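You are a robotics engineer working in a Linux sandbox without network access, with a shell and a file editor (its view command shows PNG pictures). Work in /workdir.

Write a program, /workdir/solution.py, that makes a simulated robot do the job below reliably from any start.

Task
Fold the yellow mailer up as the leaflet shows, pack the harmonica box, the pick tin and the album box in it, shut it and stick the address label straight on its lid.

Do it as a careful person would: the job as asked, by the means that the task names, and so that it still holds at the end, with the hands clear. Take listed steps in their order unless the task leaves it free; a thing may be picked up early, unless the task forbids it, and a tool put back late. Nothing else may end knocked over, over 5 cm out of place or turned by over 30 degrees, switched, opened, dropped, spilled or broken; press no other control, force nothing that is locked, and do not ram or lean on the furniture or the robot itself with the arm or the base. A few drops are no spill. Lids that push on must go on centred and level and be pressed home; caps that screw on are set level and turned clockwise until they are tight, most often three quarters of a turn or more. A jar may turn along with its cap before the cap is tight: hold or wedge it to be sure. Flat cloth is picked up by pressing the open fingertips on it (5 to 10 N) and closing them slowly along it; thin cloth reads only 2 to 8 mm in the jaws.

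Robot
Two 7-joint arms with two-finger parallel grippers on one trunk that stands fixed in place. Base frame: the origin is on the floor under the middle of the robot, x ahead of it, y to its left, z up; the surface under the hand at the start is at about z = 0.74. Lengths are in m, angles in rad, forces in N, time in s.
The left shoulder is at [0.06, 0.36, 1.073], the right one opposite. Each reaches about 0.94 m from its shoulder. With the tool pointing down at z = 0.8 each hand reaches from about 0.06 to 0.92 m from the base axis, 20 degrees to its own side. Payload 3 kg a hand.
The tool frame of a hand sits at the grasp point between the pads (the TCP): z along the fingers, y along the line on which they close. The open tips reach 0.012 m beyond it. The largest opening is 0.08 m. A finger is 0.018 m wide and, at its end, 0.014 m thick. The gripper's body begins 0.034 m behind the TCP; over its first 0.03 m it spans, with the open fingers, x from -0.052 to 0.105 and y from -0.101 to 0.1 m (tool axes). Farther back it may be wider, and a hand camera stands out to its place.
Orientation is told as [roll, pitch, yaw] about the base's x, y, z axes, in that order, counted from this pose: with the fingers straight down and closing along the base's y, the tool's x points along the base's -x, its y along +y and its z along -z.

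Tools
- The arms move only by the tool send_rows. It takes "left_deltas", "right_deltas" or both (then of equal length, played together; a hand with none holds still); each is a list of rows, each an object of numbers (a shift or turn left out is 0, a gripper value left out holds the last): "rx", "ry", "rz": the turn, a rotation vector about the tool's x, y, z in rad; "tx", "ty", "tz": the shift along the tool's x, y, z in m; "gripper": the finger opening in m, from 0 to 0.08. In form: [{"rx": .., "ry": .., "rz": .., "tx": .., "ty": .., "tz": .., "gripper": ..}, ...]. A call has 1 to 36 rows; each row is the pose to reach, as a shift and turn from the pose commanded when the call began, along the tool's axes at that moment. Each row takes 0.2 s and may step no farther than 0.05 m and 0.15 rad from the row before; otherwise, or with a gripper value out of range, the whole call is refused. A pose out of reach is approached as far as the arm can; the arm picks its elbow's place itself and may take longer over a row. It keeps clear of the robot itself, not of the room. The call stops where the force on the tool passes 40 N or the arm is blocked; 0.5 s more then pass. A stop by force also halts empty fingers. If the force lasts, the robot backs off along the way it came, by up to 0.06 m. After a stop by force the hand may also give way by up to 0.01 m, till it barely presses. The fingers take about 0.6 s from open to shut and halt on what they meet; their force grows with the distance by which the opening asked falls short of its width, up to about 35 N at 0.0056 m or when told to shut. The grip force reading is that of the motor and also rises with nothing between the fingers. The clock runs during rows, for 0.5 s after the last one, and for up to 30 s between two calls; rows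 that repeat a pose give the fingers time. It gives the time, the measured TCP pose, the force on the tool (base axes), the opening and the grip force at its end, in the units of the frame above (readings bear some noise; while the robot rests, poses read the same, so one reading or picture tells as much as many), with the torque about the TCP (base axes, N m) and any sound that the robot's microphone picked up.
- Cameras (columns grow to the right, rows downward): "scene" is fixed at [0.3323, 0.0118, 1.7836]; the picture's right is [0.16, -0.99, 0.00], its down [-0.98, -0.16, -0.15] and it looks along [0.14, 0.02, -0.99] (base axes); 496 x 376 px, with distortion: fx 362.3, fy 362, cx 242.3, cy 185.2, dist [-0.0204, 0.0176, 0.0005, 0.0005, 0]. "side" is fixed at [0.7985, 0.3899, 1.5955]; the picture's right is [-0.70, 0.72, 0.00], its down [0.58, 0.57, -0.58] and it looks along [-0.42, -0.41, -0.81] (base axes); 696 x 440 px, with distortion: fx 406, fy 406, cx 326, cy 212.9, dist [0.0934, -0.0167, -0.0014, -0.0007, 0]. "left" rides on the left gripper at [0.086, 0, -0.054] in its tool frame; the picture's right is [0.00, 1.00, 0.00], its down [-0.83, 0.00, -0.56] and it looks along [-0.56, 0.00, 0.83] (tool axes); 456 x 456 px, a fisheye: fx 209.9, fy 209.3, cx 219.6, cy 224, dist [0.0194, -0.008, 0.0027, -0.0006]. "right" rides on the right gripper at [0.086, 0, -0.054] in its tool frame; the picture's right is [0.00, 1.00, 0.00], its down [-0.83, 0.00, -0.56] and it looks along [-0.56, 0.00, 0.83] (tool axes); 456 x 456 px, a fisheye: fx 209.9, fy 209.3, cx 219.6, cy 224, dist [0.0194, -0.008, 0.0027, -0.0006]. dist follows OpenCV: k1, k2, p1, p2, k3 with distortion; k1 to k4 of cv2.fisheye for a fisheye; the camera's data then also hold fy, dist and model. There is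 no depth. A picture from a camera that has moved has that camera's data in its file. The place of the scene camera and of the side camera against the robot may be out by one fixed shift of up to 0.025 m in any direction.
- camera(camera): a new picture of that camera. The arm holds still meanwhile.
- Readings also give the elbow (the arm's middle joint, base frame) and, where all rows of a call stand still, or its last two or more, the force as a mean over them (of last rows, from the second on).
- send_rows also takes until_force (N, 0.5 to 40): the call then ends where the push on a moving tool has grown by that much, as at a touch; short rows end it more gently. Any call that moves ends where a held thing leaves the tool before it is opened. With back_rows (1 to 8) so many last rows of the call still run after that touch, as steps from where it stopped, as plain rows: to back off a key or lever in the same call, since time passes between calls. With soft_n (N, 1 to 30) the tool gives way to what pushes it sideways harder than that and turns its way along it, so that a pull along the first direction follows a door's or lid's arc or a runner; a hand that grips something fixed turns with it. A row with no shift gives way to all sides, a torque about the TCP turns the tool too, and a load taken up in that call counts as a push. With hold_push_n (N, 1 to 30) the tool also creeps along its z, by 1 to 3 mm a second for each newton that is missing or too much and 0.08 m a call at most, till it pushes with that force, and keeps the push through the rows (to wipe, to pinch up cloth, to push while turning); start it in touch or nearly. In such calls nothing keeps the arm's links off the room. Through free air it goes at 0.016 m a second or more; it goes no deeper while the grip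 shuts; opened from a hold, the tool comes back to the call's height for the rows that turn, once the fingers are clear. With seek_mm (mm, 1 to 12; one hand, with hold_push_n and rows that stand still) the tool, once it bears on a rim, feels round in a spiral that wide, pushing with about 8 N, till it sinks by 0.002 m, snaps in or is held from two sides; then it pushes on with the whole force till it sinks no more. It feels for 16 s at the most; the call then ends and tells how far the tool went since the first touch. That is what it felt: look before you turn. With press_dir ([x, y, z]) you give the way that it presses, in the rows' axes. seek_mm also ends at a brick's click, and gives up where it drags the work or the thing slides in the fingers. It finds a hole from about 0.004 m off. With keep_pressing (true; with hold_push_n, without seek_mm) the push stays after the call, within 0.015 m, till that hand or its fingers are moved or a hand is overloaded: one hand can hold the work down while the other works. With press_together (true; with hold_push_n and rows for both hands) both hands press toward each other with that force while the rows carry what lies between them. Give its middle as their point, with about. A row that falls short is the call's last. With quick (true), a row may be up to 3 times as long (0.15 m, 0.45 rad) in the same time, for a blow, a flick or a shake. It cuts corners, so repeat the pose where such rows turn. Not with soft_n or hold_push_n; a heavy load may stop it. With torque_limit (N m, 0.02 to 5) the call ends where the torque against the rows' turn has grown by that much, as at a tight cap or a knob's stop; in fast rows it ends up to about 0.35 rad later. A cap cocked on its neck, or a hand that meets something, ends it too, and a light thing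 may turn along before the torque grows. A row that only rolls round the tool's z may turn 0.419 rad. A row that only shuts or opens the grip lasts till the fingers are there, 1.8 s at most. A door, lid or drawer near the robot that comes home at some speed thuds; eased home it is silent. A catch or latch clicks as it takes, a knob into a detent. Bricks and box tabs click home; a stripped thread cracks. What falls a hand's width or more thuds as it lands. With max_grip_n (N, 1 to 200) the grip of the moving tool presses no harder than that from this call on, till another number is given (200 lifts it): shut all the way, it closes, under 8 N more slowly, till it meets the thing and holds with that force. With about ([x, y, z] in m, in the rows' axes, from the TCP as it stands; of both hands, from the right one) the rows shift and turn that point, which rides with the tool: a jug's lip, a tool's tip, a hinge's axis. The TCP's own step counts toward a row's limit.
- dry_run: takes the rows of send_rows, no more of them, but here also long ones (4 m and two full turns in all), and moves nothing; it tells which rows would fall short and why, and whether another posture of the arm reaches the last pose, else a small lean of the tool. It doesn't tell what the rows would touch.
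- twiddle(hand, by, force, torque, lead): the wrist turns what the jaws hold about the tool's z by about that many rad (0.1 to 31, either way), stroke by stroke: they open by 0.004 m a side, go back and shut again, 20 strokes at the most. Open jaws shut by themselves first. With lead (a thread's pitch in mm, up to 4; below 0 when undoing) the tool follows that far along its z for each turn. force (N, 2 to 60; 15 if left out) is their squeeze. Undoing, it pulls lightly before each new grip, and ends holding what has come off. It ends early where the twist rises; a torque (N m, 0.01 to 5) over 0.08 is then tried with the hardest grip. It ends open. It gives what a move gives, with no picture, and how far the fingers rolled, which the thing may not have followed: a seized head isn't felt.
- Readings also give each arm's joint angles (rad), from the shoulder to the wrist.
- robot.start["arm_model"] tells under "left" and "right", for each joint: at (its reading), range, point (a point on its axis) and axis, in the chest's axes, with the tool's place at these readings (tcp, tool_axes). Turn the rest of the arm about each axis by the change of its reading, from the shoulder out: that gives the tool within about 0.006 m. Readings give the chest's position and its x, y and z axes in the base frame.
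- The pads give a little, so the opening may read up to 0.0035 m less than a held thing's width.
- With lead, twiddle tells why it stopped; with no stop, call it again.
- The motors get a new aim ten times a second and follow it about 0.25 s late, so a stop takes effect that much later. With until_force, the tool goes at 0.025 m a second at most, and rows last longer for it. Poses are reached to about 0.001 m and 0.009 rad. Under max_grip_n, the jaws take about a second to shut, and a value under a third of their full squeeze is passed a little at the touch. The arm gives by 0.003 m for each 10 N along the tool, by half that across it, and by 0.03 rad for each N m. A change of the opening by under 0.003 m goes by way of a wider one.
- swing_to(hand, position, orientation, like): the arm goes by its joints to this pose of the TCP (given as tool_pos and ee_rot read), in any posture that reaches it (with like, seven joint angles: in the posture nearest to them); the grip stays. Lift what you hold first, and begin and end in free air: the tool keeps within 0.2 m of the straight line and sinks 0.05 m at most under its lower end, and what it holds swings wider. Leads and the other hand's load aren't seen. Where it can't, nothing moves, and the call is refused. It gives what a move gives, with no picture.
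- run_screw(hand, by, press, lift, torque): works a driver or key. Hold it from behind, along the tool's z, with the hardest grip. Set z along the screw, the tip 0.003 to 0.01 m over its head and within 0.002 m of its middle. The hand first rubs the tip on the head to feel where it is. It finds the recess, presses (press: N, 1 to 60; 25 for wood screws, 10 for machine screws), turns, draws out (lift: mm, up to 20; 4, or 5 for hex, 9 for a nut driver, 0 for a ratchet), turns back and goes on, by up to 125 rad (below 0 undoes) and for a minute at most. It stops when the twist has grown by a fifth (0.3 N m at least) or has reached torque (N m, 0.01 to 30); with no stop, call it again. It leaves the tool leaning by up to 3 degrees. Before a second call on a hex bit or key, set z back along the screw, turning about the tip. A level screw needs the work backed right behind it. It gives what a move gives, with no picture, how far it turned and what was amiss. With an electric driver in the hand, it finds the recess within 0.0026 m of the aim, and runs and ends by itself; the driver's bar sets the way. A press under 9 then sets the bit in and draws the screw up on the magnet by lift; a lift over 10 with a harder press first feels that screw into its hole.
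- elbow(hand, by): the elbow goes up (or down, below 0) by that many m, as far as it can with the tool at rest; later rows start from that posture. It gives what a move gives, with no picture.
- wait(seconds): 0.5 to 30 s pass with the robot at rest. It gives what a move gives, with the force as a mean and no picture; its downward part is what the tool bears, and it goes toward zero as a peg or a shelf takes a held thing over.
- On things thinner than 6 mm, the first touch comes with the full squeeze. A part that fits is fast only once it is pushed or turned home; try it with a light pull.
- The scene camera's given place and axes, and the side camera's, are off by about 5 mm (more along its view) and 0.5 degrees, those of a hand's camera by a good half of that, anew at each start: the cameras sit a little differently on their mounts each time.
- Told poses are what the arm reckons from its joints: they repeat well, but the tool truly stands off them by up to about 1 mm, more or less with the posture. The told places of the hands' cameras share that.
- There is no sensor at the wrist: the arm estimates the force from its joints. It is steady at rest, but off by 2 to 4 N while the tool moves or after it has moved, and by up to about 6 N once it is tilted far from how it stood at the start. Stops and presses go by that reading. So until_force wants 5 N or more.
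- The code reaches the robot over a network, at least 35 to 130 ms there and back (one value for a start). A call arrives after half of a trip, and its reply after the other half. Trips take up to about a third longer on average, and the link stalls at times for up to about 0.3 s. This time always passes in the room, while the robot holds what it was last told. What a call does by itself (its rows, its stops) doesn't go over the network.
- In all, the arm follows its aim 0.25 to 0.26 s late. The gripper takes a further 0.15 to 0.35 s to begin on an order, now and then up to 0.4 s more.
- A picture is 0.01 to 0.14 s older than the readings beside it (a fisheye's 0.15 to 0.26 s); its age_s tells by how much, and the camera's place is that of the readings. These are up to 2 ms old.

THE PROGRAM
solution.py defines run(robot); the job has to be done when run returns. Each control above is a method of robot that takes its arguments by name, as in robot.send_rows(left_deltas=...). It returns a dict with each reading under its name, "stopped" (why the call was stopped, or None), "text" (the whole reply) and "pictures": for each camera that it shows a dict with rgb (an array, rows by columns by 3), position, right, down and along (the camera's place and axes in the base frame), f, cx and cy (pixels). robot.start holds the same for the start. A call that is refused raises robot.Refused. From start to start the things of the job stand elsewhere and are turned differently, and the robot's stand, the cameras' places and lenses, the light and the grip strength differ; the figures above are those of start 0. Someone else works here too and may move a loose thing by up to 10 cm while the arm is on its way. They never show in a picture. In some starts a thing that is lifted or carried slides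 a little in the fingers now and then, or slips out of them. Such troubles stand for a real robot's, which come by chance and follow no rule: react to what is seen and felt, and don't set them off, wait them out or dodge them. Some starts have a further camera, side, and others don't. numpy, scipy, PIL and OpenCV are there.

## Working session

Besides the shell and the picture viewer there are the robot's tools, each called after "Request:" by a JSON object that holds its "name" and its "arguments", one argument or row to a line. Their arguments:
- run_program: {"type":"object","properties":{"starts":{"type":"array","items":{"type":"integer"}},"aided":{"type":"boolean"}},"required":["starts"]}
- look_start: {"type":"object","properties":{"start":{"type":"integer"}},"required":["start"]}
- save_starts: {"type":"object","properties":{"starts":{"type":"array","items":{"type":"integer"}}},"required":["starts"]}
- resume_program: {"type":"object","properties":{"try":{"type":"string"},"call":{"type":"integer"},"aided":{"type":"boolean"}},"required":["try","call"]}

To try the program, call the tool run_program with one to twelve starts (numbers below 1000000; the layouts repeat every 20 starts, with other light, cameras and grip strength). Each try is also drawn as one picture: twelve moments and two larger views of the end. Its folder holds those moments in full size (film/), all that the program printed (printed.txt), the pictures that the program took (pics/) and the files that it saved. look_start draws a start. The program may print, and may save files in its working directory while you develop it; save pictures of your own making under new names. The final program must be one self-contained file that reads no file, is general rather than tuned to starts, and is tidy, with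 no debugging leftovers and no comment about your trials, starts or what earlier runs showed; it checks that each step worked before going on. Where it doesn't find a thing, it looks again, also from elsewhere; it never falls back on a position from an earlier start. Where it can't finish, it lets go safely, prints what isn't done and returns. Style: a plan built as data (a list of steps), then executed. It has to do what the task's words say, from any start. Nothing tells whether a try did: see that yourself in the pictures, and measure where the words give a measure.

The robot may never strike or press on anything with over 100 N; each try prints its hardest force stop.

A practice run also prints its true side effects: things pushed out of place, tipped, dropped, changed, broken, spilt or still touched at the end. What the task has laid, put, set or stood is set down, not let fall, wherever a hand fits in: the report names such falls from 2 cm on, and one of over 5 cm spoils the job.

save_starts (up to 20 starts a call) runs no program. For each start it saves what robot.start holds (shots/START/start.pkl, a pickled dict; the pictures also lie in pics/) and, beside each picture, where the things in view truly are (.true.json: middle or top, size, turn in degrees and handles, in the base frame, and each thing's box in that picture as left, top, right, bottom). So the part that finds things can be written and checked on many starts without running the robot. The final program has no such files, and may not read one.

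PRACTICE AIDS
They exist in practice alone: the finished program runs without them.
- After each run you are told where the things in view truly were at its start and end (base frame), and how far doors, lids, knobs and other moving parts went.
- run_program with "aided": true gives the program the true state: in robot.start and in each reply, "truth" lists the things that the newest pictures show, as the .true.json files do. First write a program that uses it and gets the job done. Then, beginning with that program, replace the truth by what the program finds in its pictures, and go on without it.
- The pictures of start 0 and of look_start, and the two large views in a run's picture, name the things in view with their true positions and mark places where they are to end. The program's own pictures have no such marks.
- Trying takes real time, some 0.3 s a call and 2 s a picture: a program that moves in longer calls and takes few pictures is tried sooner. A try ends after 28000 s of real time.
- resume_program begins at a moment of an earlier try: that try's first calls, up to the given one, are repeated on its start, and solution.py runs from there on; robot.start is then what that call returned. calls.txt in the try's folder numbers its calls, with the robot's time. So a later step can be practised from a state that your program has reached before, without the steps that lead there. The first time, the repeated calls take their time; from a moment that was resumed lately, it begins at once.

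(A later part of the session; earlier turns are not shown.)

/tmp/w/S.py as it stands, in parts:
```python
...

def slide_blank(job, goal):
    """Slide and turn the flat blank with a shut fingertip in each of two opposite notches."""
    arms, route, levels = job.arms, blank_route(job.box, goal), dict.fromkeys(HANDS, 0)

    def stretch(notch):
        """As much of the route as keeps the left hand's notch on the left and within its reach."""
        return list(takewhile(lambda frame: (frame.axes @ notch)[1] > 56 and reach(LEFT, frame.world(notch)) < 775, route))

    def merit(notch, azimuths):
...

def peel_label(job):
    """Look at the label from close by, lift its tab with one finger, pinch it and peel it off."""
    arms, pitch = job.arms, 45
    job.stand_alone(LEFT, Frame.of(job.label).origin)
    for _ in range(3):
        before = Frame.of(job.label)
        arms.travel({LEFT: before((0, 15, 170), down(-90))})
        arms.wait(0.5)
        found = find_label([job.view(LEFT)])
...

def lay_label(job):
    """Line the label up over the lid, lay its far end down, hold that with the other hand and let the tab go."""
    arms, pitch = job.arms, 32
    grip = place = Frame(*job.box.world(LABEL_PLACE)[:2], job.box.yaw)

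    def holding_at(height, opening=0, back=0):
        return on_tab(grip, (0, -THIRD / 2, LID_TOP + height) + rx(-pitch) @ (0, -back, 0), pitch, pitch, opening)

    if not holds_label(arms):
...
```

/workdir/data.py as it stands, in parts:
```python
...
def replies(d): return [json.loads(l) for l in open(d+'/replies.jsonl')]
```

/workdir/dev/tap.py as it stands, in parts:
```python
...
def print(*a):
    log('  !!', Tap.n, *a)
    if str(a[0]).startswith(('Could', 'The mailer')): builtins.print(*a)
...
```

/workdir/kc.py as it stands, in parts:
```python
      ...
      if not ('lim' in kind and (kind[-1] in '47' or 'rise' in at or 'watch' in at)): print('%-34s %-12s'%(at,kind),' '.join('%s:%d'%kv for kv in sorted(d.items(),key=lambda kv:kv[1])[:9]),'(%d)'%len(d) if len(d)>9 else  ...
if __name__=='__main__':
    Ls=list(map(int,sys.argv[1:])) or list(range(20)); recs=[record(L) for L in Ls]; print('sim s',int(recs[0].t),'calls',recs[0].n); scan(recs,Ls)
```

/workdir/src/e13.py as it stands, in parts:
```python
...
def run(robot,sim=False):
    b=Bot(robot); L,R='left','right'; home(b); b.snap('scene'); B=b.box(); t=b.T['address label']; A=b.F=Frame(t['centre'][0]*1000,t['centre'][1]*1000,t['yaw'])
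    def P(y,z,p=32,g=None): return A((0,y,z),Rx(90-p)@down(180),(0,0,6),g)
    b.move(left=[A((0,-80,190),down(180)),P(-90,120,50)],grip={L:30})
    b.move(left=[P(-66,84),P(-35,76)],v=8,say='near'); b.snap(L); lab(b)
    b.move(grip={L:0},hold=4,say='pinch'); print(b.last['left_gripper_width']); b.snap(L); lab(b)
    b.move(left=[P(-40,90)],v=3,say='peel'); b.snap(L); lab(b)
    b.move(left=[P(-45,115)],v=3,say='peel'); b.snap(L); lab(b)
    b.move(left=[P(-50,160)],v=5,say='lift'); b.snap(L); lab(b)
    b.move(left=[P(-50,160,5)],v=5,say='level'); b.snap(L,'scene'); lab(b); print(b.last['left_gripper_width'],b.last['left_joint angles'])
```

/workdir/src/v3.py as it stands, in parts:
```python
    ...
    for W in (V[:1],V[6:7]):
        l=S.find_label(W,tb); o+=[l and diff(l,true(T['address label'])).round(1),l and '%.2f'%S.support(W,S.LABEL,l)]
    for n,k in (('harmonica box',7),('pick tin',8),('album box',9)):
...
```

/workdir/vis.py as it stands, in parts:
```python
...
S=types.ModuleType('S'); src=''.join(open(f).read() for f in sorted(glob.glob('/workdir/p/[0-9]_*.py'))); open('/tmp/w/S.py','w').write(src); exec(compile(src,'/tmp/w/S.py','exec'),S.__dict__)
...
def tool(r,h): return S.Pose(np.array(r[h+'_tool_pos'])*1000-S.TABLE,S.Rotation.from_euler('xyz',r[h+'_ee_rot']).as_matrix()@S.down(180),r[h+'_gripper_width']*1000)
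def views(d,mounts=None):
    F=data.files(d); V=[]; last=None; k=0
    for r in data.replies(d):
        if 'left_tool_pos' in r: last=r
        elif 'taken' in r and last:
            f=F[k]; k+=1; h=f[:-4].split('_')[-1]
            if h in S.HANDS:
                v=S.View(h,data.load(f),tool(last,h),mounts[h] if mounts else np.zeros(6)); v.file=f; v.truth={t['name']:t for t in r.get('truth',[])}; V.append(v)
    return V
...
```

```bash
cd /workdir && python3 - <<'E'
import glob,json
from vis import *
for d in sorted(glob.glob('runs/03[357]_start*')):
    out=[]
    for r in data.replies(d):
        if 'left_tool_pos' in r and (r['at'].startswith('peel_label') or r['at'].startswith('lay_label')) and r['left_gripper_width']<0.002:
            out.append('%.1f/%.0f'%(r['left_gripper_width']*1000,r['left_grip_force']))
    shut=[round(r['left_gripper_width']*1000,1) for r in data.replies(d) if 'left_tool_pos' in r and r['at'].startswith('slide_blank')][:5]
    print(d[5:],' '.join(out[:8]),shut)
E
```

```text
033_start200  [0.0, 0.0, 0.0, 0.0, 0.0]
033_start203  []
033_start204 0.0/26 0.0/25 0.0/26 0.0/25 0.3/34 0.3/33 0.3/34 0.3/33 [0.0, 0.0, 0.0, 0.0, 0.0]
033_start206  [0.0, 0.0, 0.0, 0.0, 0.0]
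033_start208  [0.0, 14.0, 0.0, 0.0, 0.0]
033_start209  [0.0, 0.0, 0.0, 0.0, 0.0]
033_start210  [0.0, 0.0, 0.0, 0.0, 0.0]
033_start211 0.0/18 0.0/17 0.0/17 0.0/17 0.4/21 0.4/21 0.4/21 0.4/21 [0.0, 0.0, 0.0, 0.0, 0.0]
033_start212 0.0/28 0.0/28 0.0/28 0.0/28 0.2/40 0.2/40 0.2/40 0.2/40 [0.0, 0.0, 0.0, 0.0, 0.0]
033_start213 0.0/25 0.0/25 0.0/25 0.0/25 0.3/30 0.3/30 0.3/30 0.3/31 [0.0, 0.0, 0.0, 0.0, 0.0]
033_start217  [0.0, 0.0, 0.0, 0.0, 0.0]
033_start218 0.0/27 0.0/26 0.0/27 0.0/27 0.2/36 0.2/37 0.2/37 0.2/37 [0.0, 0.0, 0.0, 0.0, 0.0]
035_start300 0.0/18 0.0/18 0.0/18 0.0/18 0.3/23 0.3/23 0.3/23 [0.0, 0.0, 0.0, 0.0, 0.0]
035_start301 0.0/20 0.0/21 0.0/20 0.0/21 0.3/29 0.3/29 0.3/29 0.3/29 [0.0, 0.0, 0.0, 0.0, 0.0]
035_start303 0.0/33 0.0/34 0.0/34 0.0/34 0.2/41 0.2/41 0.2/40 0.2/41 [0.0, 0.0, 0.0, 0.0, 0.0]
035_start305 0.0/19 0.0/18 0.0/18 0.0/19 0.4/24 0.4/23 0.4/23 0.2/23 [0.0, 0.0, 0.0, 0.0, 0.0]
035_start306  [0.0, 0.0, 0.0, 0.0, 0.0]
035_start308 0.0/16 0.0/15 0.0/16 0.0/16 0.3/22 0.3/21 0.3/21 0.3/21 [0.0, 0.0, 0.0, 0.0, 0.0]
035_start309 0.0/26 0.0/26 0.0/26 0.0/26 0.4/38 0.4/38 0.4/38 0.4/38 [0.0, 0.0, 0.0, 0.0, 0.0]
035_start310 0.0/25 0.0/25 0.0/25 0.0/25 0.3/33 0.3/33 0.3/33 0.3/33 [0.0, 0.0, 0.0, 0.0, 0.0]
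035_start315 0.0/27 0.0/26 0.0/27 0.0/26 0.2/34 0.2/34 0.2/34 0.2/34 [0.0, 0.0, 0.0, 0.0, 0.0]
035_start316  [0.0, 0.0, 0.0, 0.0, 0.0]
035_start317 0.0/19 0.0/19 0.0/19 0.0/19 0.4/24 0.4/23 0.4/24 0.4/24 [0.0, 0.0, 0.0, 0.0, 0.0]
035_start318 0.0/16 0.0/16 0.0/17 0.0/17 0.4/23 0.4/23 0.4/23 0.4/23 [0.0, 0.0, 0.0, 0.0, 0.0]
037_start400 0.0/29 0.0/28 0.0/29 0.0/29 0.1/37 [0.0, 14.0, 0.0, 0.0, 0.0]
037_start402 0.0/15 0.0/16 0.0/16 0.0/15 0.3/22 0.3/22 0.3/23 [0.0, 0.0, 0.0, 0.0, 0.0]
037_start404  [0.0, 0.0, 0.0, 0.0, 0.0]
037_start406 0.0/21 0.0/21 0.0/22 0.0/22 0.3/26 0.3/27 0.3/26 0.3/27 [0.0, 0.0, 0.0, 0.0, 0.0]
037_start407 0.0/25 0.0/25 0.0/25 0.0/26 0.3/33 0.3/34 0.3/33 0.3/33 [0.0, 0.0, 0.0, 0.0, 0.0]
037_start409  []
037_start411 0.0/22 0.0/22 0.0/23 0.0/23 0.2/30 0.2/30 0.2/30 0.2/30 [0.0, 0.0, 0.0, 0.0, 0.0]
037_start412 0.0/17 0.0/18 0.0/17 0.0/18 0.3/25 0.3/24 0.3/25 0.3/25 [0.0, 0.0, 0.0, 0.0, 0.0]
037_start413 0.0/25 0.0/25 0.0/25 0.0/25 0.2/32 0.2/32 0.2/32 0.2/32 [0.0, 0.0, 0.0, 0.0, 0.0]
037_start414 0.0/31 0.0/31 0.0/31 0.0/31 0.0/31 0.0/31 0.0/31 0.0/32 [0.0, 0.0, 0.0, 0.0, 0.0]
037_start416 0.0/24 0.0/24 0.0/24 0.0/24 0.3/31 0.3/31 0.3/30 0.3/31 [0.0, 0.0, 0.0, 0.0, 0.0]
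037_start419 0.0/32 0.0/32 0.0/32 0.0/32 0.1/44 [0.0, 0.0, 0.0, 0.0, 0.0]
```

```bash
cd /workdir && cat p/2_see.py
```

```text
# ---------------------------------------------------------------- seeing

CELL = 4
MAP_CORNER = np.array([40.0, -720.0])
MAP = np.stack(np.mgrid[:240, :360], -1) * CELL + MAP_CORNER


class View:
    """A picture of a hand camera. Its mount is a small shift and turn that corrects the told place."""

    def __init__(self, hand, picture, tool, mount):
        self.hand, self.lens = hand, picture
        self.told_eye = 1000 * np.array(picture["position"]) - TABLE
        self.told_axes = np.array([picture[key] for key in ("right", "down", "along")]).T
        self.set_mount(mount)
        self.rgb = cv2.GaussianBlur(np.asarray(picture["rgb"], np.float32), (0, 0), 0.8)
        self.valid = self.unhidden(tool)
        self.colours = self.classify()
        self.cuts = cv2.morphologyEx(200 * (self.rgb[..., 2] + 3) / (self.rgb[..., 1] + 12), cv2.MORPH_TOPHAT, np.ones((5, 5)))
        self.card = (1.3 * self.colours["yellow"] - 0.7 * self.colours["table"] - 0.3 * self.valid)[::2, ::2]

    def set_mount(self, mount):
        self.eye = self.told_eye + self.told_axes @ mount[:3]
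        self.axes = self.told_axes @ Rotation.from_rotvec(np.radians(mount[3:])).as_matrix()

    def spread(self, angle):
        return angle * np.polyval([*self.lens["dist"][::-1], 1], angle ** 2)

    def unhidden(self, tool):
        """The pixels inside the lens's circle that the camera's own hand leaves free."""
        rows, columns = np.indices(self.rgb.shape[:2])
        x, y = (columns - self.lens["cx"]) / self.lens["f"], (rows - self.lens["cy"]) / self.lens["fy"]
        radius, angles = np.hypot(x, y) + 1e-9, np.linspace(0, 1.7, 50)
        angle = np.interp(radius, self.spread(angles), angles)
        rays = np.dstack([x, y, radius / np.tan(angle)]) @ self.axes.T @ tool.axes
        eye = (self.eye - tool.point) @ tool.axes
        free = radius * self.lens["f"] < 0.49 * len(rows)
        for plane in (21, 10, 0, -10):
            hits = eye + rays * (plane - eye[0]) / np.minimum(rays[..., :1], -1e-6)
            out, depth = np.abs(hits[..., 1]) - tool.opening / 2, hits[..., 2]
            finger = (depth < 15) & (out > -3) & (out < np.clip(13 - 0.9 * depth, 18, 36))
            free &= (depth > -30) if plane > 10 else ~finger
        return free

    def classify(self):
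        """Masks of the colours, told apart by hue after the cast seen on the table is taken out."""
        red, green, blue = np.moveaxis(np.log(cv2.GaussianBlur(self.rgb, (0, 0), 0.8) + 4), -1, 0)
        a, b = red - green, green - blue
        plain = self.valid & (np.abs(a) < 0.14) & (np.abs(b - 0.25) < 0.25)
        plain = plain if plain.any() else self.valid
        a -= np.clip(np.median(a[plain]), -0.07, 0.07)
        b -= np.clip(np.median(b[plain]) - 0.2, -0.1, 0.1)
        light = blue - np.median(blue[plain])
        masks = {"yellow": (b > 0.8) & (a > 0.1) & (a < 0.25 + 0.16 * b),
                 "orange": (b > 0.5) & (a > 0.3 + 0.16 * b) & (a < 0.3 + 0.5 * b),
                 "red": (a > 0.27 + 0.7 * b) & (b > 0.1 - 0.5 * a) & (b > -0.12),
                 "purple": (a > 0.12) & (b < np.maximum(0.06 - 0.5 * a, -0.15)),
                 "table": (a > -0.13) & (a < 0.02 + 0.3 * b) & (np.abs(b - 0.37) < 0.33) & (np.abs(light + 0.1) < 0.7),
                 "white": np.clip(3 * light - 0.3, 0, 1) * (np.abs(a - 0.12) < 0.13) * (np.abs(b - 0.25) < 0.25),
                 "dark": np.clip(-2 * light, 0, 1) * (np.abs(a) < 0.2) * (b > -0.15)}
        return {name: mask * self.valid for name, mask in masks.items()}

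    def project(self, points):
        x, y, z = np.moveaxis((points - self.eye) @ self.axes, -1, 0)
        radius = np.hypot(x, y) + 1e-9
        scale = self.spread(np.minimum(np.arctan2(radius, z), 1.7)) / radius
        return np.stack([self.lens["cx"] + self.lens["f"] * x * scale,
                         self.lens["cy"] + self.lens["fy"] * y * scale], -1)

    @staticmethod
    def sample(image, pixels):
        return cv2.remap(np.asarray(image, np.float32), np.float32(pixels), None, cv2.INTER_LINEAR)

    def fill(self, outlines, shrink=1):
        mask = np.zeros(self.rgb[::shrink, ::shrink, 0].shape, np.uint8)
        for outline in outlines:
            pixels = np.round(self.project(outline) * 16 / shrink).astype(np.int32)
            cv2.fillPoly(mask, [pixels], 1, shift=4)
        return mask > 0


def from_above(views, colour, height):
    """A map of the share of the views that see this colour on a level plane."""
    points = np.dstack([MAP, np.full(MAP.shape[:2], height)])
    seen, coloured = 0, 0
    for view in views:
        pixels = view.project(points)
        seen += view.sample(view.valid, pixels)
        coloured += view.sample(view.colours[colour], pixels)
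    return coloured / np.maximum(seen, 1)


def stencil(outlines, yaw, radius):
    """Outlines turned by yaw and drawn to the map's scale about its middle cell."""
    cells = int(radius / CELL)
    image = np.zeros((2 * cells + 1,) * 2, np.uint8)
    for outline in outlines:
        corners = np.array(outline, float)[:, :2] @ rz(yaw)[:2, :2].T / CELL + cells
        cv2.fillPoly(image, [np.round(corners[:, ::-1] * 16).astype(np.int32)], 1, shift=4)
    return image.astype(np.float32)


def correlate(image, kernel):
    return cv2.filter2D(image.astype(np.float32), -1, kernel, borderType=cv2.BORDER_CONSTANT)


def match_outline(share, shape, yaws, allowed=1, count=3):
    """The few distinct places where a flat shape best covers a colour that ends around it."""
    outlines = [plate.corners for plate in shape.plates.values()]
    radius = np.linalg.norm(np.vstack(outlines), axis=1).max() + 30
    scores, found = [], []
    for yaw in yaws:
        inside = stencil(outlines, yaw, radius)
        around = cv2.dilate(inside, np.ones((9, 9))) - inside
        scores.append(correlate(share, inside / inside.sum() - around / around.sum()) * allowed)
    scores = np.array(scores)
    while len(found) < count and scores.max() > 0.2:
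        turn, row, column = np.unravel_index(scores.argmax(), scores.shape)
        x, y = MAP[row, column]
        found.append({"x": x, "y": y, "yaw": float(yaws[turn])})
        scores[:, np.linalg.norm(MAP - (x, y), axis=2) < 11] = 0
    return found


Match = namedtuple("Match", "view index offset normal pixel strength")


def match_edges(view, shape, state, reach):
    """Look up to reach pixels across each visible edge for where the colour ends or the card's cut shows."""
    shows, offset, across, cut = shape.edges(state, view.eye)
    points = np.vstack(shape.rims(state)) + offset
    pixel = view.project(points)
    normal = view.project(points + np.cross(points - view.eye, across) * 1e-3) - pixel
    normal = normal[:, ::-1] * (1, -1) / (np.linalg.norm(normal, axis=1, keepdims=True) + 1e-9)
    shifts = np.arange(-reach - 1.5, reach + 1.6, 0.5)
    line = pixel[:, None] + shifts[:, None] * normal[:, None]
    index = np.flatnonzero(shows & (view.sample(view.valid, line).min(1) > 0.99))
    profile = shape.tint(view.sample(view.rgb, line))
    drop = np.where(cut[:, None], view.sample(view.cuts, line)[:, 2:-2], profile[:, :-4] - profile[:, 4:])[index]
    shifts = shifts[3:-3]
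    peaks = np.where((drop[:, 1:-1] >= drop[:, :-2]) & (drop[:, 1:-1] > drop[:, 2:]), drop[:, 1:-1], 0)
    best = (peaks * np.exp(-0.5 * (shifts / reach) ** 2)).argmax(1)
    rows = np.arange(len(index))
    before, at, after = (drop[rows, best + k] for k in range(3))
    shift = shifts[best] + np.clip(0.25 * (after - before) / np.maximum(2 * at - before - after, 1e-3), -0.5, 0.5)
    strength = np.clip((peaks[rows, best] - 4) / 6, 0, 1)
    return Match(view, index, offset[index], normal[index], pixel[index] + shift[:, None] * normal[index], strength)


def misses(match, rim):
    return ((match.view.project(rim[match.index] + match.offset) - match.pixel) * match.normal).sum(1)


def fit(views, shape, state, spread, reaches=(8, 4, 2.5), mounts=None):
    """Adjust the state's entries named in spread, and the mounts if given, till the edges agree."""
    names = list(spread)
    scale = np.r_[list(spread.values()), [3, 3, 3, 0.4, 0.4, 0.4] * len(mounts or ())]
    start = np.array([state.get(name, 0) for name in names])

    def apply(steps):
        values = steps * scale
        if mounts:
            mounts.update(zip(list(mounts), values[len(names):].reshape(-1, 6)))
            for view in views:
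                view.set_mount(mounts[view.hand])
        return {**state, **dict(zip(names, start + values[:len(names)]))}

    def errors(steps, matches, softness):
        rim = np.vstack(shape.rims(apply(steps)))
        error = np.concatenate([misses(match, rim) for match in matches]) / softness
        weight = np.concatenate([match.strength for match in matches]) * softness
        return np.r_[weight * np.sign(error) * np.sqrt(np.log1p(error ** 2)), steps]

    steps = np.zeros(len(scale))
    for reach in reaches:
        current = apply(steps)
        matches = [match_edges(view, shape, current, reach) for view in views]
        steps = least_squares(errors, steps, args=(matches, reach / 4), method="lm", ftol=1e-4).x
    return apply(steps)


def borne_out(views, shape, state):
    """For each point of the visible edges, how clearly the pictures show an edge there."""
    rim = np.vstack(shape.rims(state))
    matches = [match_edges(view, shape, state, 2.5) for view in views]
    return np.concatenate([match.strength * (np.abs(misses(match, rim)) < 1.5) for match in matches])


def support(views, shape, state):
    found = borne_out(views, shape, state)
    return found.sum() / (len(found) + 4)


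def find_table(views):
    """A map of the table top: the hull of the largest patch of its colour."""
    patches = cv2.morphologyEx(np.uint8(from_above(views, "table", 0) > 0.6), cv2.MORPH_OPEN, np.ones((7, 7)))
    joined = patches | cv2.dilate(np.uint8(from_above(views, "yellow", 0) > 0.5), np.ones((5, 5)))
    _, labels, stats, _ = cv2.connectedComponentsWithStats(joined)
    need(len(stats) > 1, "the table is not in sight")
    cells = np.argwhere((labels == 1 + stats[1:, cv2.CC_STAT_AREA].argmax()) & (patches > 0))
    return cv2.fillConvexPoly(np.zeros_like(patches), cv2.convexHull(np.int32(cells[:, ::-1])), 1)


def best_fit(views, shape, guesses, least=0.55):
    """The guess that the pictures bear out best once it is fitted, or None."""
    states = [fit(views, shape, guess, {"x": 15, "y": 15, "yaw": 10}) for guess in guesses]
    shares = [support(views, shape, state) for state in states]
    return states[np.argmax(shares)] if max(shares, default=0) > least else None


def find_blank(views):
    """The state of the mailer while it lies flat, or None."""
    return best_fit(views, MAILER, match_outline(from_above(views, "yellow", 3), MAILER, range(0, 360, 6)))


def card_covered(views, state):
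    rims = MAILER.rims(state)
    return sum(view.card[view.fill(rims, 2)].sum() for view in views)


def agreement(views, state):
    return card_covered(views, state) + 6 * (borne_out(views, MAILER, state) - 0.5).sum()


def shift_onto_card(views, state):
    """Slide and turn the mailer's outline, in ever finer steps, to where it covers the card best."""
    for size in (48, 24, 12, 6, 3):
        while True:
            moves = [{**state, name: state[name] + sign * size * scale}
                     for name, scale in (("x", 1), ("y", 1), ("yaw", 0.4)) for sign in (1, -1)]
            best = max([state] + moves, key=partial(card_covered, views))
            if best is state:
                break
            state = best
    return state


def sweep_folds(views, state, names, score):
    """Set each of these folds to the angle that scores best, near ones preferred."""
    for name in names:
        angles = sorted(np.r_[state.get(name, 0), -72:145:5], key=lambda angle: abs(angle - state.get(name, 0)))
        scores = [score(views, {**state, name: angle}) - rank for rank, angle in enumerate(angles)]
        state = {**state, name: angles[np.argmax(scores)]}
    return state


def track_mailer(views, guesses, loose, soft):
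    """The mailer's state near one of the guesses, or None. Loose folds may be anywhere, soft ones a little off."""
    spread = {"x": 15, "y": 15, "yaw": 8, **dict.fromkeys(soft, 3), **dict.fromkeys(loose, 8)}
    states = []
    for guess in guesses:
        state = sweep_folds(views, shift_onto_card(views, guess), loose, card_covered)
        state = fit(views, MAILER, shift_onto_card(views, state), spread)
        states.append(fit(views, MAILER, sweep_folds(views, state, loose, agreement), spread, (4, 2.5)))
        if support(views, MAILER, states[-1]) > 0.85:
            return states[-1]
    best = max(states, key=partial(agreement, views))
    return best if support(views, MAILER, best) > 0.7 else None


def find_item(views, name, table, z=0):
    """The state of an item that lies flat at about this height, or None."""
    share = from_above(views, ITEMS[name].colour, z + ITEMS[name].height - 4)
    share = cv2.morphologyEx(share, cv2.MORPH_CLOSE, np.ones((5, 5))) * cv2.dilate(table, np.ones((3, 3)))
    guesses = match_outline(share, SHAPES[name], range(0, 180, 10), cv2.erode(table, np.ones((5, 5))))
    return best_fit(views, SHAPES[name], [{**guess, "z": z} for guess in guesses], 0.45)


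def find_label(views):
    """The label's state on its dark feeder, which juts it out toward the robot, or None."""
    white, dark = (from_above(views, colour, FEEDER_TOP) for colour in ("white", "dark"))
    white = cv2.morphologyEx(white, cv2.MORPH_CLOSE, np.ones((5, 5)))
    guesses = match_outline(white, LABEL, range(-180, 0, 8), cv2.blur(dark, (33, 33)) > 0.12, 5)
    return best_fit(views, LABEL, [{**guess, "z": FEEDER_TOP} for guess in guesses], 0.65)
```

```bash
cd /workdir && grep -n "^def " arm.py; grep -n "def fk" -A22 arm.py | head -50; python3 - <<'E'
from vis import *
for r in data.replies('runs/037_start414'):
    if 488<=r['n']<=497 and 'left_tool_pos' in r: print(r['n'],r['at'],r['left_gripper_width'],r['left_grip_force'],r['text'][:0])
E
```

```text
8:def frames(q):
17:def mirror(h,p,R): return (p,R) if h=='right' else (MIR@p,MIR@R@MIR)
18:def fk(h,q): return mirror(h,*frames(q)[-1])
20:def ik(h,q,p,R,it=30,pull=0.0):
35:def line(a,b,r0,r1,n): return [(*(np.array(a)+(np.array(b)-np.array(a))*t),r0+(r1-r0)*t) for t in np.linspace(0,1,n)]
43:def spheres(h,q):
48:def gap(ql,qr):
51:def walk(h,q,p,R,n=25,pull=0.0):
18:def fk(h,q): return mirror(h,*frames(q)[-1])
19-REST=np.array([0.1,-0.2,0.1,2.35,0,1.0,-0.785])
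20-def ik(h,q,p,R,it=30,pull=0.0):
21-    p,R=mirror(h,p,R); q=np.array(q,float)
22-    for _ in range(it):
23-        F=frames(q); e=np.r_[(p-F[-1][0])/1000,Rot.from_matrix(R@F[-1][1].T).as_rotvec()*0.3]
24-        if np.abs(e).max()<2e-5 and _>0: break
25-        J=np.array([np.r_[np.cross(f[1][:,2],F[-1][0]-f[0])/1000,f[1][:,2]*0.3]*g for f,g in zip(F,SG)]).T
26-        w=np.ones(7)
27-        for k in range(2):
28-            Ji=w[:,None]*J.T@np.linalg.inv(J*w@J.T+1e-5*np.eye(6)); dq=Ji@e
29-            if _==0: dq+=(np.eye(7)-Ji@J)@(w*pull*(REST-q)*[1,1,1,1,1,1,0])
30-            bad=((q+dq>HI)|(q+dq<LO))
31-            if not bad.any(): break
32-            w[bad]=1e-3
33-        q=np.clip(q+dq*min(1,0.2/(np.abs(dq).max()+1e-9)),LO,HI)
34-    return q,np.abs(e).max()*1000
35-def line(a,b,r0,r1,n): return [(*(np.array(a)+(np.array(b)-np.array(a))*t),r0+(r1-r0)*t) for t in np.linspace(0,1,n)]
36-SPH={1:line((0,0,-60),(0,0,70),60,60,3)+line((0,-60,0),(0,-200,0),60,58,4),
37- 2:line((0,0,-110),(82,50,0),58,56,4),
38- 3:line((0,0,55),(-82,110,0),56,58,4),
39- 4:line((0,0,-260),(0,35,-195),56,50,3)+line((0,62,-165),(0,92,-70),36,30,5)+[(0,80,-25,45),(0,72,0,50)],
40- 5:line((0,0,-20),(0,0,12),48,46,2)+line((88,-30,0),(88,45,0),46,46,4)+[(45,15,8,48)],
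488 stand_alone:834 0.0 31.2 
489 peel_label:1461 0.0 30.7 
490 peel_label:1462 0.0 30.7 
492 peel_label:1472 0.0 31.2 
493 peel_label:1474 0.0 30.7 
494 peel_label:1475 0.0359 0.1 
495 peel_label:1476 0.0084 0.1 
496 peel_label:1478 0.0 30.9 
497 let_go:1622 0.0 31.0 
```

```bash
cd /workdir && ls runs/037_start414/pics | tail -32 | head -14 | tr '\n' ' '; python3 - <<'E'
from vis import *
for r in data.replies('runs/037_start414'):
    if 490<=r['n']<=505 and r.get('truth') and 'left_tool_pos' in r:
        t=[x for x in r['truth'] if x['name']=='address label']
        P=tool(r,'left')
        if t: print(r['n'],r['at'],t[0].get('middle'),t[0].get('turn_deg',t[0].get('turn')), ((np.array(t[0]['middle'])*1000-S.TABLE-P.point)@P.axes).round(1),P.opening)
print([k for k in t[0]] if t else '')
E
```

```text
591_right.json 591_right.png 597_left.json 597_left.png 605_left.json 605_left.png 606_right.json 606_right.png 612_left.json 612_left.png 619_left.json 619_left.png 620_right.json 620_right.png Traceback (most recent call last):
  File "<stdin>", line 6, in <module>
KeyError: 'middle'
```

```bash
cd /workdir && ls runs/037_start414/pics | grep png | tail -28 | tr '\n' ' '; python3 - <<'E'
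from vis import *
for r in data.replies('runs/037_start414'):
    if 490<=r['n']<=505 and r.get('truth') and 'left_tool_pos' in r:
        t=[x for x in r['truth'] if x['name']=='address label']
        print(r['n'],r['at'],t, tool(r,'left').point.round(0))
E
```

```text
524_left.png 525_right.png 542_left.png 543_right.png 549_left.png 562_left.png 563_right.png 569_left.png 576_left.png 577_right.png 583_left.png 590_left.png 591_right.png 597_left.png 605_left.png 606_right.png 612_left.png 619_left.png 620_right.png 626_left.png 633_left.png 634_right.png 640_left.png 648_left.png 649_right.png 655_left.png 662_left.png 663_right.png 490 peel_label:1462 [{'name': 'address label', 'centre': [0.699, 0.291, 0.815], 'size': [0.062, 0.088, 0.0], 'yaw': -79.0, 'tilt': 0, 'foot_top_z': [0.814, 0.816]}] [714. 295. 182.]
492 peel_label:1472 [{'name': 'address label', 'centre': [0.699, 0.291, 0.815], 'size': [0.062, 0.088, 0.0], 'yaw': -79.0, 'tilt': 0, 'foot_top_z': [0.814, 0.816]}] [713. 295. 252.]
493 peel_label:1474 [{'name': 'address label', 'centre': [0.699, 0.291, 0.815], 'size': [0.062, 0.088, 0.0], 'yaw': -79.0, 'tilt': 0, 'foot_top_z': [0.814, 0.816]}] [668. 285. 202.]
494 peel_label:1475 [{'name': 'address label', 'centre': [0.699, 0.291, 0.815], 'size': [0.062, 0.088, 0.0], 'yaw': -79.0, 'tilt': 0, 'foot_top_z': [0.814, 0.816]}] [650. 282.  82.]
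495 peel_label:1476 [{'name': 'address label', 'centre': [0.706, 0.292, 0.825], 'size': [0.062, 0.088, 0.0], 'yaw': -79.0, 'tilt': 15, 'foot_top_z': [0.815, 0.836]}] [665. 285. 101.]
496 peel_label:1478 [{'name': 'address label', 'centre': [0.703, 0.292, 0.824], 'size': [0.062, 0.088, 0.0], 'yaw': -79.0, 'tilt': 0, 'foot_top_z': [0.815, 0.833]}] [663. 285.  99.]
497 let_go:1622 [{'name': 'address label', 'centre': [0.654, 0.282, 0.845], 'size': [0.062, 0.088, 0.0], 'yaw': -79.0, 'tilt': 43, 'foot_top_z': [0.815, 0.875]}] [621. 276. 141.]
498 rise:655 [{'name': 'address label', 'centre': [0.65, 0.281, 1.033], 'size': [0.062, 0.088, 0.0], 'yaw': -79.0, 'tilt': 51, 'foot_top_z': [0.999, 1.066]}] [621. 276. 332.]
499 watch:841 [{'name': 'address label', 'centre': [0.419, 0.114, 1.023], 'size': [0.062, 0.088, 0.0], 'yaw': 180.0, 'tilt': 90, 'foot_top_z': [0.978, 1.067]}] [420. 111. 332.]
500 watch:841 [{'name': 'address label', 'centre': [0.419, 0.115, 1.023], 'size': [0.062, 0.088, 0.0], 'yaw': 180.0, 'tilt': 90, 'foot_top_z': [0.979, 1.067]}] [420. 112. 332.]
501 watch:841 [{'name': 'address label', 'centre': [0.419, 0.115, 1.023], 'size': [0.062, 0.088, 0.0], 'yaw': 180.0, 'tilt': 90, 'foot_top_z': [0.979, 1.067]}] [420. 112. 332.]
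502 watch:842 [{'name': 'address label', 'centre': [0.419, 0.114, 1.023], 'size': [0.062, 0.088, 0.0], 'yaw': 180.0, 'tilt': 90, 'foot_top_z': [0.979, 1.067]}] [420. 112. 332.]
505 stand_aside:829 [{'name': 'address label', 'centre': [0.419, 0.114, 1.023], 'size': [0.062, 0.088, 0.0], 'yaw': 180.0, 'tilt': 90, 'foot_top_z': [0.979, 1.067]}] [420. 112. 332.]
```

```bash
cd /workdir && cat > sw.py <<'E'
import glob,sys; from vis import *; import arm
def dev(h,a,b):
    P=np.array([arm.fk(h,a+(b-a)*t)[0] for t in np.linspace(0,1,25)])
    d=P[-1]-P[0]; L=np.linalg.norm(d)+1e-9; t=np.clip((P-P[0])@d/L**2,0,1)
    return np.linalg.norm(P-P[0]-t[:,None]*d,axis=1).max().round(), np.linalg.norm(P-np.linspace(P[0],P[-1],25),axis=1).max().round(),(min(P[0,2],P[-1,2])-P[:,2].min()).round()
if __name__=='__main__':
  for d in sorted(glob.glob(sys.argv[1])):
    prev=None
    for r in data.replies(d):
        if 'left_tool_pos' not in r: continue
        if prev is not None:
            a,b=np.array(prev['left_joint angles']),np.array(r['left_joint angles'])
            if abs(a[4]-b[4])>1.2 and max(abs(a[4]),abs(b[4]))>1.4 and min(abs(a[4]),abs(b[4]))<.5 and ('label' in r['at'] or 'run' in r['at']):
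                print(d[5:],r['n'],'in ' if abs(b[4])>1 else 'out',a.round(1),b.round(1),dev('left',a,b),'%.1fs'%(r['time_s']-prev['time_s']))
        prev=r
E
python3 sw.py 'runs/03[57]_*' | cut -c1-170; python3 - <<'E'
from sw import *
print(dev('left',np.array([-1.48,0.07,1.69,2.38,-1.62,0.24,-2.96]),np.array([0.25,0.0,0.52,2.05,0.0,1.08,0.77])))
print(dev('left',np.array([-2.44,0.44,2.26,2.71,-1.95,0.16,-3.08]),np.array([0.13,-0.19,0.5,2.26,0.11,1.06,0.57])))
E
python3 sw.py 'runs/036*' | tail -7 | cut -c1-170
```

```text
035_start300 472 in  [ 0.  -0.1  0.   2.4  0.   0.8  0. ] [-2.   0.4  1.9  2.7 -2.4  0.3 -2.7] (np.float64(92.0), np.float64(108.0), np.float64(70.0)) 4.5s
035_start301 467 in  [ 0.   0.2  0.   2.  -0.   0.9  0.4] [-1.4  0.7  1.5  2.5 -2.   0.8 -2.8] (np.float64(110.0), np.float64(133.0), np.float64(96.0)) 5.1s
035_start301 473 out [-1.6  0.6  1.7  2.4 -1.8  0.8 -3. ] [ 0.1 -0.2  0.5  2.3  0.1  1.1  0.6] (np.float64(110.0), np.float64(123.0), np.float64(92.0)) 6.3s
035_start301 476 in  [ 0.1 -0.2  0.5  2.3  0.1  1.1  0.6] [ 0.3  0.3  0.2  2.4  1.8  0.8 -1. ] (np.float64(42.0), np.float64(42.0), np.float64(0.0)) 5.8s
035_start303 460 in  [ 0.   0.4  0.1  1.8 -0.   1.  -0.1] [ 1.3  0.7 -1.2  2.2  2.1  0.5 -0.1] (np.float64(90.0), np.float64(106.0), np.float64(61.0)) 3.6s
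035_start303 466 out [ 1.4  0.5 -1.3  2.2  1.8  0.4  0.1] [ 0.1 -0.2  0.5  2.3  0.1  1.1  0.6] (np.float64(112.0), np.float64(115.0), np.float64(73.0)) 4.0s
035_start303 469 in  [ 0.1 -0.2  0.5  2.3  0.1  1.1  0.6] [ 0.3  0.3  0.2  2.4  1.8  0.8 -1. ] (np.float64(45.0), np.float64(45.0), np.float64(0.0)) 6.4s
035_start305 477 in  [ 0.   0.3  0.   1.8 -0.   1.   0.5] [-1.1  0.7  1.3  2.3 -1.9  0.8 -2.8] (np.float64(86.0), np.float64(105.0), np.float64(68.0)) 5.1s
035_start305 483 out [-1.3  0.6  1.5  2.3 -1.7  0.8 -3. ] [ 0.2 -0.2  0.5  2.3  0.1  1.1  0.6] (np.float64(80.0), np.float64(89.0), np.float64(61.0)) 5.6s
035_start305 486 in  [ 0.2 -0.2  0.5  2.3  0.1  1.1  0.6] [ 0.4  0.2  0.2  2.4  1.8  0.8 -1. ] (np.float64(44.0), np.float64(44.0), np.float64(0.0)) 5.6s
035_start308 469 in  [-0.   0.2 -0.   2.   0.   0.9  0.4] [-1.4  0.6  1.4  2.4 -2.   0.8 -2.8] (np.float64(83.0), np.float64(103.0), np.float64(66.0)) 5.0s
035_start308 475 out [-1.6  0.5  1.6  2.4 -1.7  0.7 -3. ] [ 0.2 -0.2  0.5  2.3  0.1  1.1  0.6] (np.float64(83.0), np.float64(98.0), np.float64(66.0)) 6.1s
035_start308 478 in  [ 0.2 -0.2  0.5  2.3  0.1  1.1  0.6] [ 0.4  0.3  0.2  2.4  1.8  0.8 -1. ] (np.float64(42.0), np.float64(42.0), np.float64(0.0)) 5.7s
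035_start309 567 in  [ 0.   0.2  0.   2.  -0.   0.9  0.4] [-1.3  0.8  1.5  2.4 -2.   0.9 -2.8] (np.float64(119.0), np.float64(144.0), np.float64(106.0)) 5.2s
035_start309 573 out [-1.5  0.7  1.7  2.4 -1.8  0.9 -3. ] [ 0.2 -0.2  0.5  2.3  0.1  1.1  0.6] (np.float64(124.0), np.float64(134.0), np.float64(103.0)) 6.2s
035_start309 576 in  [ 0.2 -0.2  0.5  2.3  0.1  1.1  0.6] [ 0.4  0.2  0.2  2.4  1.8  0.8 -1. ] (np.float64(44.0), np.float64(44.0), np.float64(0.0)) 6.6s
035_start310 461 in  [ 0.1  0.4  0.3  1.7 -0.1  1.   0.6] [-0.7  0.6  1.2  2.2 -1.9  0.8 -2.8] (np.float64(59.0), np.float64(65.0), np.float64(25.0)) 5.4s
035_start310 467 out [-0.8  0.5  1.3  2.1 -1.6  0.8 -3. ] [ 0.2 -0.2  0.5  2.3  0.1  1.1  0.6] (np.float64(53.0), np.float64(62.0), np.float64(33.0)) 5.7s
035_start310 470 in  [ 0.2 -0.2  0.5  2.3  0.1  1.1  0.6] [ 0.5  0.2  0.2  2.4  1.9  0.7 -1.1] (np.float64(49.0), np.float64(49.0), np.float64(0.0)) 5.8s
035_start315 469 in  [ 0.1  0.4  0.   1.8 -0.   1.   0.3] [-1.1  0.6  1.2  2.2 -2.   0.6 -2.9] (np.float64(78.0), np.float64(88.0), np.float64(41.0)) 5.2s
035_start315 475 out [-1.2  0.4  1.3  2.2 -1.7  0.5 -3.1] [ 0.2 -0.2  0.5  2.3  0.1  1.1  0.6] (np.float64(43.0), np.float64(69.0), np.float64(28.0)) 6.0s
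035_start315 478 in  [ 0.2 -0.2  0.5  2.3  0.1  1.1  0.6] [ 0.4  0.2  0.2  2.4  1.8  0.8 -1. ] (np.float64(43.0), np.float64(43.0), np.float64(0.0)) 6.5s
035_start317 487 in  [ 0.1  0.1  0.   2.1 -0.   0.9  0.7] [-1.1  0.4  1.5  2.5 -1.7  0.9 -2.6] (np.float64(67.0), np.float64(84.0), np.float64(49.0)) 5.2s
035_start317 493 out [-1.4  0.4  1.8  2.4 -1.5  0.9 -2.8] [ 0.1 -0.2  0.6  2.2  0.1  1.1  0.7] (np.float64(80.0), np.float64(93.0), np.float64(62.0)) 6.0s
035_start317 496 in  [ 0.1 -0.2  0.6  2.2  0.1  1.1  0.7] [ 0.4  0.3  0.3  2.4  1.9  0.7 -1.1] (np.float64(54.0), np.float64(54.0), np.float64(0.0)) 5.7s
035_start318 470 in  [-0.1  0.1  0.1  2.2 -0.   0.9 -0.1] [ 1.7  0.5 -1.6  2.6  2.3  0.4 -0.3] (np.float64(95.0), np.float64(114.0), np.float64(76.0)) 3.8s
035_start318 476 out [ 2.   0.4 -1.9  2.6  1.9  0.3 -0. ] [ 0.2 -0.2  0.4  2.3  0.1  1.1  0.6] (np.float64(138.0), np.float64(144.0), np.float64(98.0)) 4.7s
035_start318 479 in  [ 0.2 -0.2  0.4  2.3  0.1  1.1  0.6] [ 0.4  0.3  0.2  2.4  1.8  0.8 -1. ] (np.float64(42.0), np.float64(42.0), np.float64(0.0)) 5.8s
037_start400 485 in  [ 0.  -0.1  0.   2.4  0.   0.8  0. ] [-2.   0.4  1.8  2.7 -2.4  0.3 -2.7] (np.float64(90.0), np.float64(107.0), np.float64(69.0)) 4.9s
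037_start402 470 in  [0.  0.  0.3 2.3 0.  0.8 0.3] [-1.6  0.4  1.8  2.6 -2.1  0.5 -2.7] (np.float64(71.0), np.float64(85.0), np.float64(47.0)) 4.9s
037_start406 512 in  [ 0.1  0.1  0.   2.1 -0.   0.9  0.5] [-1.4  0.4  1.6  2.5 -1.9  0.7 -2.6] (np.float64(66.0), np.float64(82.0), np.float64(46.0)) 5.0s
037_start406 518 out [-1.5  0.4  1.7  2.4 -1.6  0.7 -2.9] [ 0.1 -0.2  0.5  2.2  0.1  1.1  0.6] (np.float64(60.0), np.float64(81.0), np.float64(45.0)) 6.0s
037_start406 521 in  [ 0.1 -0.2  0.5  2.2  0.1  1.1  0.6] [ 0.3  0.3  0.3  2.4  1.7  0.8 -1. ] (np.float64(41.0), np.float64(41.0), np.float64(0.0)) 6.1s
037_start407 472 in  [ 0.1  0.1  0.   2.1 -0.   0.9 -0.3] [ 1.7  0.5 -1.6  2.5  2.1  0.6 -0.4] (np.float64(81.0), np.float64(98.0), np.float64(61.0)) 3.6s
037_start407 478 out [ 1.8  0.4 -1.6  2.4  1.7  0.5 -0.1] [ 0.2 -0.2  0.4  2.2  0.1  1.   0.6] (np.float64(109.0), np.float64(114.0), np.float64(73.0)) 4.3s
037_start407 481 in  [ 0.2 -0.2  0.4  2.2  0.1  1.   0.6] [ 0.4  0.3  0.2  2.4  1.8  0.8 -1. ] (np.float64(46.0), np.float64(46.0), np.float64(0.0)) 5.7s
037_start411 454 in  [ 0.1  0.3  0.   1.9 -0.   1.  -0.1] [ 1.4  0.6 -1.3  2.3  2.1  0.5 -0.2] (np.float64(85.0), np.float64(100.0), np.float64(57.0)) 3.6s
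037_start411 460 out [ 1.6  0.4 -1.5  2.3  1.8  0.4  0. ] [ 0.2 -0.2  0.4  2.3  0.1  1.1  0.6] (np.float64(108.0), np.float64(114.0), np.float64(66.0)) 4.5s
037_start411 463 in  [ 0.2 -0.2  0.4  2.3  0.1  1.1  0.6] [ 0.4  0.3  0.2  2.4  1.8  0.8 -1. ] (np.float64(45.0), np.float64(45.0), np.float64(0.0)) 5.8s
037_start412 478 in  [ 0.   0.1  0.   2.1 -0.   0.9 -0.2] [ 1.6  0.5 -1.5  2.5  2.1  0.5 -0.3] (np.float64(85.0), np.float64(102.0), np.float64(64.0)) 3.7s
037_start412 484 out [ 1.7  0.4 -1.6  2.4  1.8  0.4 -0.1] [ 0.2 -0.2  0.4  2.3  0.1  1.1  0.6] (np.float64(109.0), np.float64(116.0), np.float64(66.0)) 4.4s
037_start412 487 in  [ 0.2 -0.2  0.4  2.3  0.1  1.1  0.6] [ 0.4  0.2  0.2  2.4  1.8  0.8 -1. ] (np.float64(43.0), np.float64(43.0), np.float64(0.0)) 5.8s
037_start413 480 in  [ 0.1  0.3  0.   1.9 -0.   1.   0.1] [-1.2  0.6  1.2  2.3 -2.1  0.4 -2.9] (np.float64(82.0), np.float64(90.0), np.float64(41.0)) 4.9s
037_start413 486 out [-1.3  0.3  1.4  2.3 -1.8  0.3 -3.1] [ 0.1 -0.2  0.5  2.3  0.1  1.1  0.6] (np.float64(36.0), np.float64(81.0), np.float64(16.0)) 6.4s
037_start413 489 in  [ 0.1 -0.2  0.5  2.3  0.1  1.1  0.6] [ 0.4  0.2  0.2  2.4  1.8  0.8 -1. ] (np.float64(45.0), np.float64(45.0), np.float64(0.0)) 5.8s
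037_start414 493 in  [ 0.1  0.4  0.   1.7 -0.   1.   0.3] [-1.   0.6  1.2  2.2 -2.   0.6 -2.9] (np.float64(78.0), np.float64(88.0), np.float64(43.0)) 5.1s
037_start416 459 in  [ 0.   0.3  0.   1.9 -0.   1.   0.5] [-1.2  0.6  1.3  2.3 -1.9  0.8 -2.8] (np.float64(78.0), np.float64(93.0), np.float64(57.0)) 5.1s
037_start416 465 out [-1.3  0.5  1.5  2.3 -1.7  0.7 -2.9] [ 0.2 -0.2  0.5  2.3  0.1  1.1  0.6] (np.float64(66.0), np.float64(79.0), np.float64(48.0)) 5.8s
037_start416 468 in  [ 0.2 -0.2  0.5  2.3  0.1  1.1  0.6] [ 0.4  0.3  0.2  2.4  1.8  0.8 -1. ] (np.float64(44.0), np.float64(44.0), np.float64(0.0)) 5.5s
037_start419 499 in  [ 0.  -0.1  0.   2.4 -0.   0.8  0. ] [-2.   0.4  1.8  2.7 -2.4  0.3 -2.7] (np.float64(91.0), np.float64(107.0), np.float64(69.0)) 4.8s
(np.float64(50.0), np.float64(77.0), np.float64(0.0))
(np.float64(108.0), np.float64(149.0), np.float64(83.0))
036_start303 169 out [-1.5  0.5  1.5  2.4 -1.8  0.3 -3.2] [ 0.2 -0.2  0.5  2.3  0.1  1.1  0.6] (np.float64(69.0), np.float64(104.0), np.float64(54.0)) 6.0s
036_start303 177 in  [ 0.  -0.1 -0.   2.4 -0.   0.8  0. ] [-2.   0.4  1.8  2.7 -2.4  0.3 -2.7] (np.float64(92.0), np.float64(109.0), np.float64(70.0)) 4.7s
036_start303 179 out [-2.5  0.5  2.3  2.7 -2.   0.2 -3.1] [ 0.2 -0.2  0.5  2.3  0.1  1.1  0.6] (np.float64(113.0), np.float64(152.0), np.float64(86.0)) 6.5s
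036_start303 182 in  [ 0.  -0.2  0.   2.5  0.   0.8  0.1] [-2.   0.7  1.8  2.8 -2.3  0.5 -3. ] (np.float64(153.0), np.float64(181.0), np.float64(139.0)) 4.9s
036_start303 184 out [-2.3  0.7  2.2  2.9 -1.9  0.4 -3.3] [ 0.2 -0.2  0.4  2.3  0.1  1.   0.6] (np.float64(153.0), np.float64(189.0), np.float64(143.0)) 6.0s
036_start303 187 in  [-0.1 -0.1  0.   2.4  0.   0.8  0.1] [-2.3  0.4  2.1  2.8 -2.3  0.3 -2.6] (np.float64(94.0), np.float64(112.0), np.float64(75.0)) 4.5s
036_start303 189 out [-2.5  0.6  2.3  2.8 -1.9  0.3 -3.1] [ 0.2 -0.2  0.5  2.3  0.1  1.1  0.6] (np.float64(135.0), np.float64(169.0), np.float64(117.0)) 6.1s
```

```bash
cd /workdir && tail -8 runs/037_start402/calls.txt | cut -c1-260; tail -7 runs/035_start300/calls.txt | cut -c1-260; grep -l "no way" runs/*/log.txt; for d in runs/*_start{0,2,19,100,102,119,200}; do echo $d $(grep -c "lay the label" $d/log.txt 2>/dev/null) $(tail -1 $d/printed.txt 2>/dev/null| cut -c1-60); done | awk '$2>0'
```

```text
470 1133.5 s swing_to
471 1135.6 s send_rows
472 1141.1 s send_rows
473 1142.9 s send_rows
474 1147.0 s send_rows
475 1149.8 s send_rows
476 1151.9 s send_rows
477 1153.2 s send_rows
473 1116.1 s send_rows
474 1122.0 s send_rows
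475 1123.8 s send_rows
476 1127.7 s send_rows
477 1130.0 s send_rows
478 1131.8 s send_rows
479 1132.8 s send_rows
runs/035_start300/log.txt
runs/036_start303/log.txt
runs/037_start402/log.txt
runs/033_start200 1 Could not crease the back wall: the mailer is lost from sigh
```

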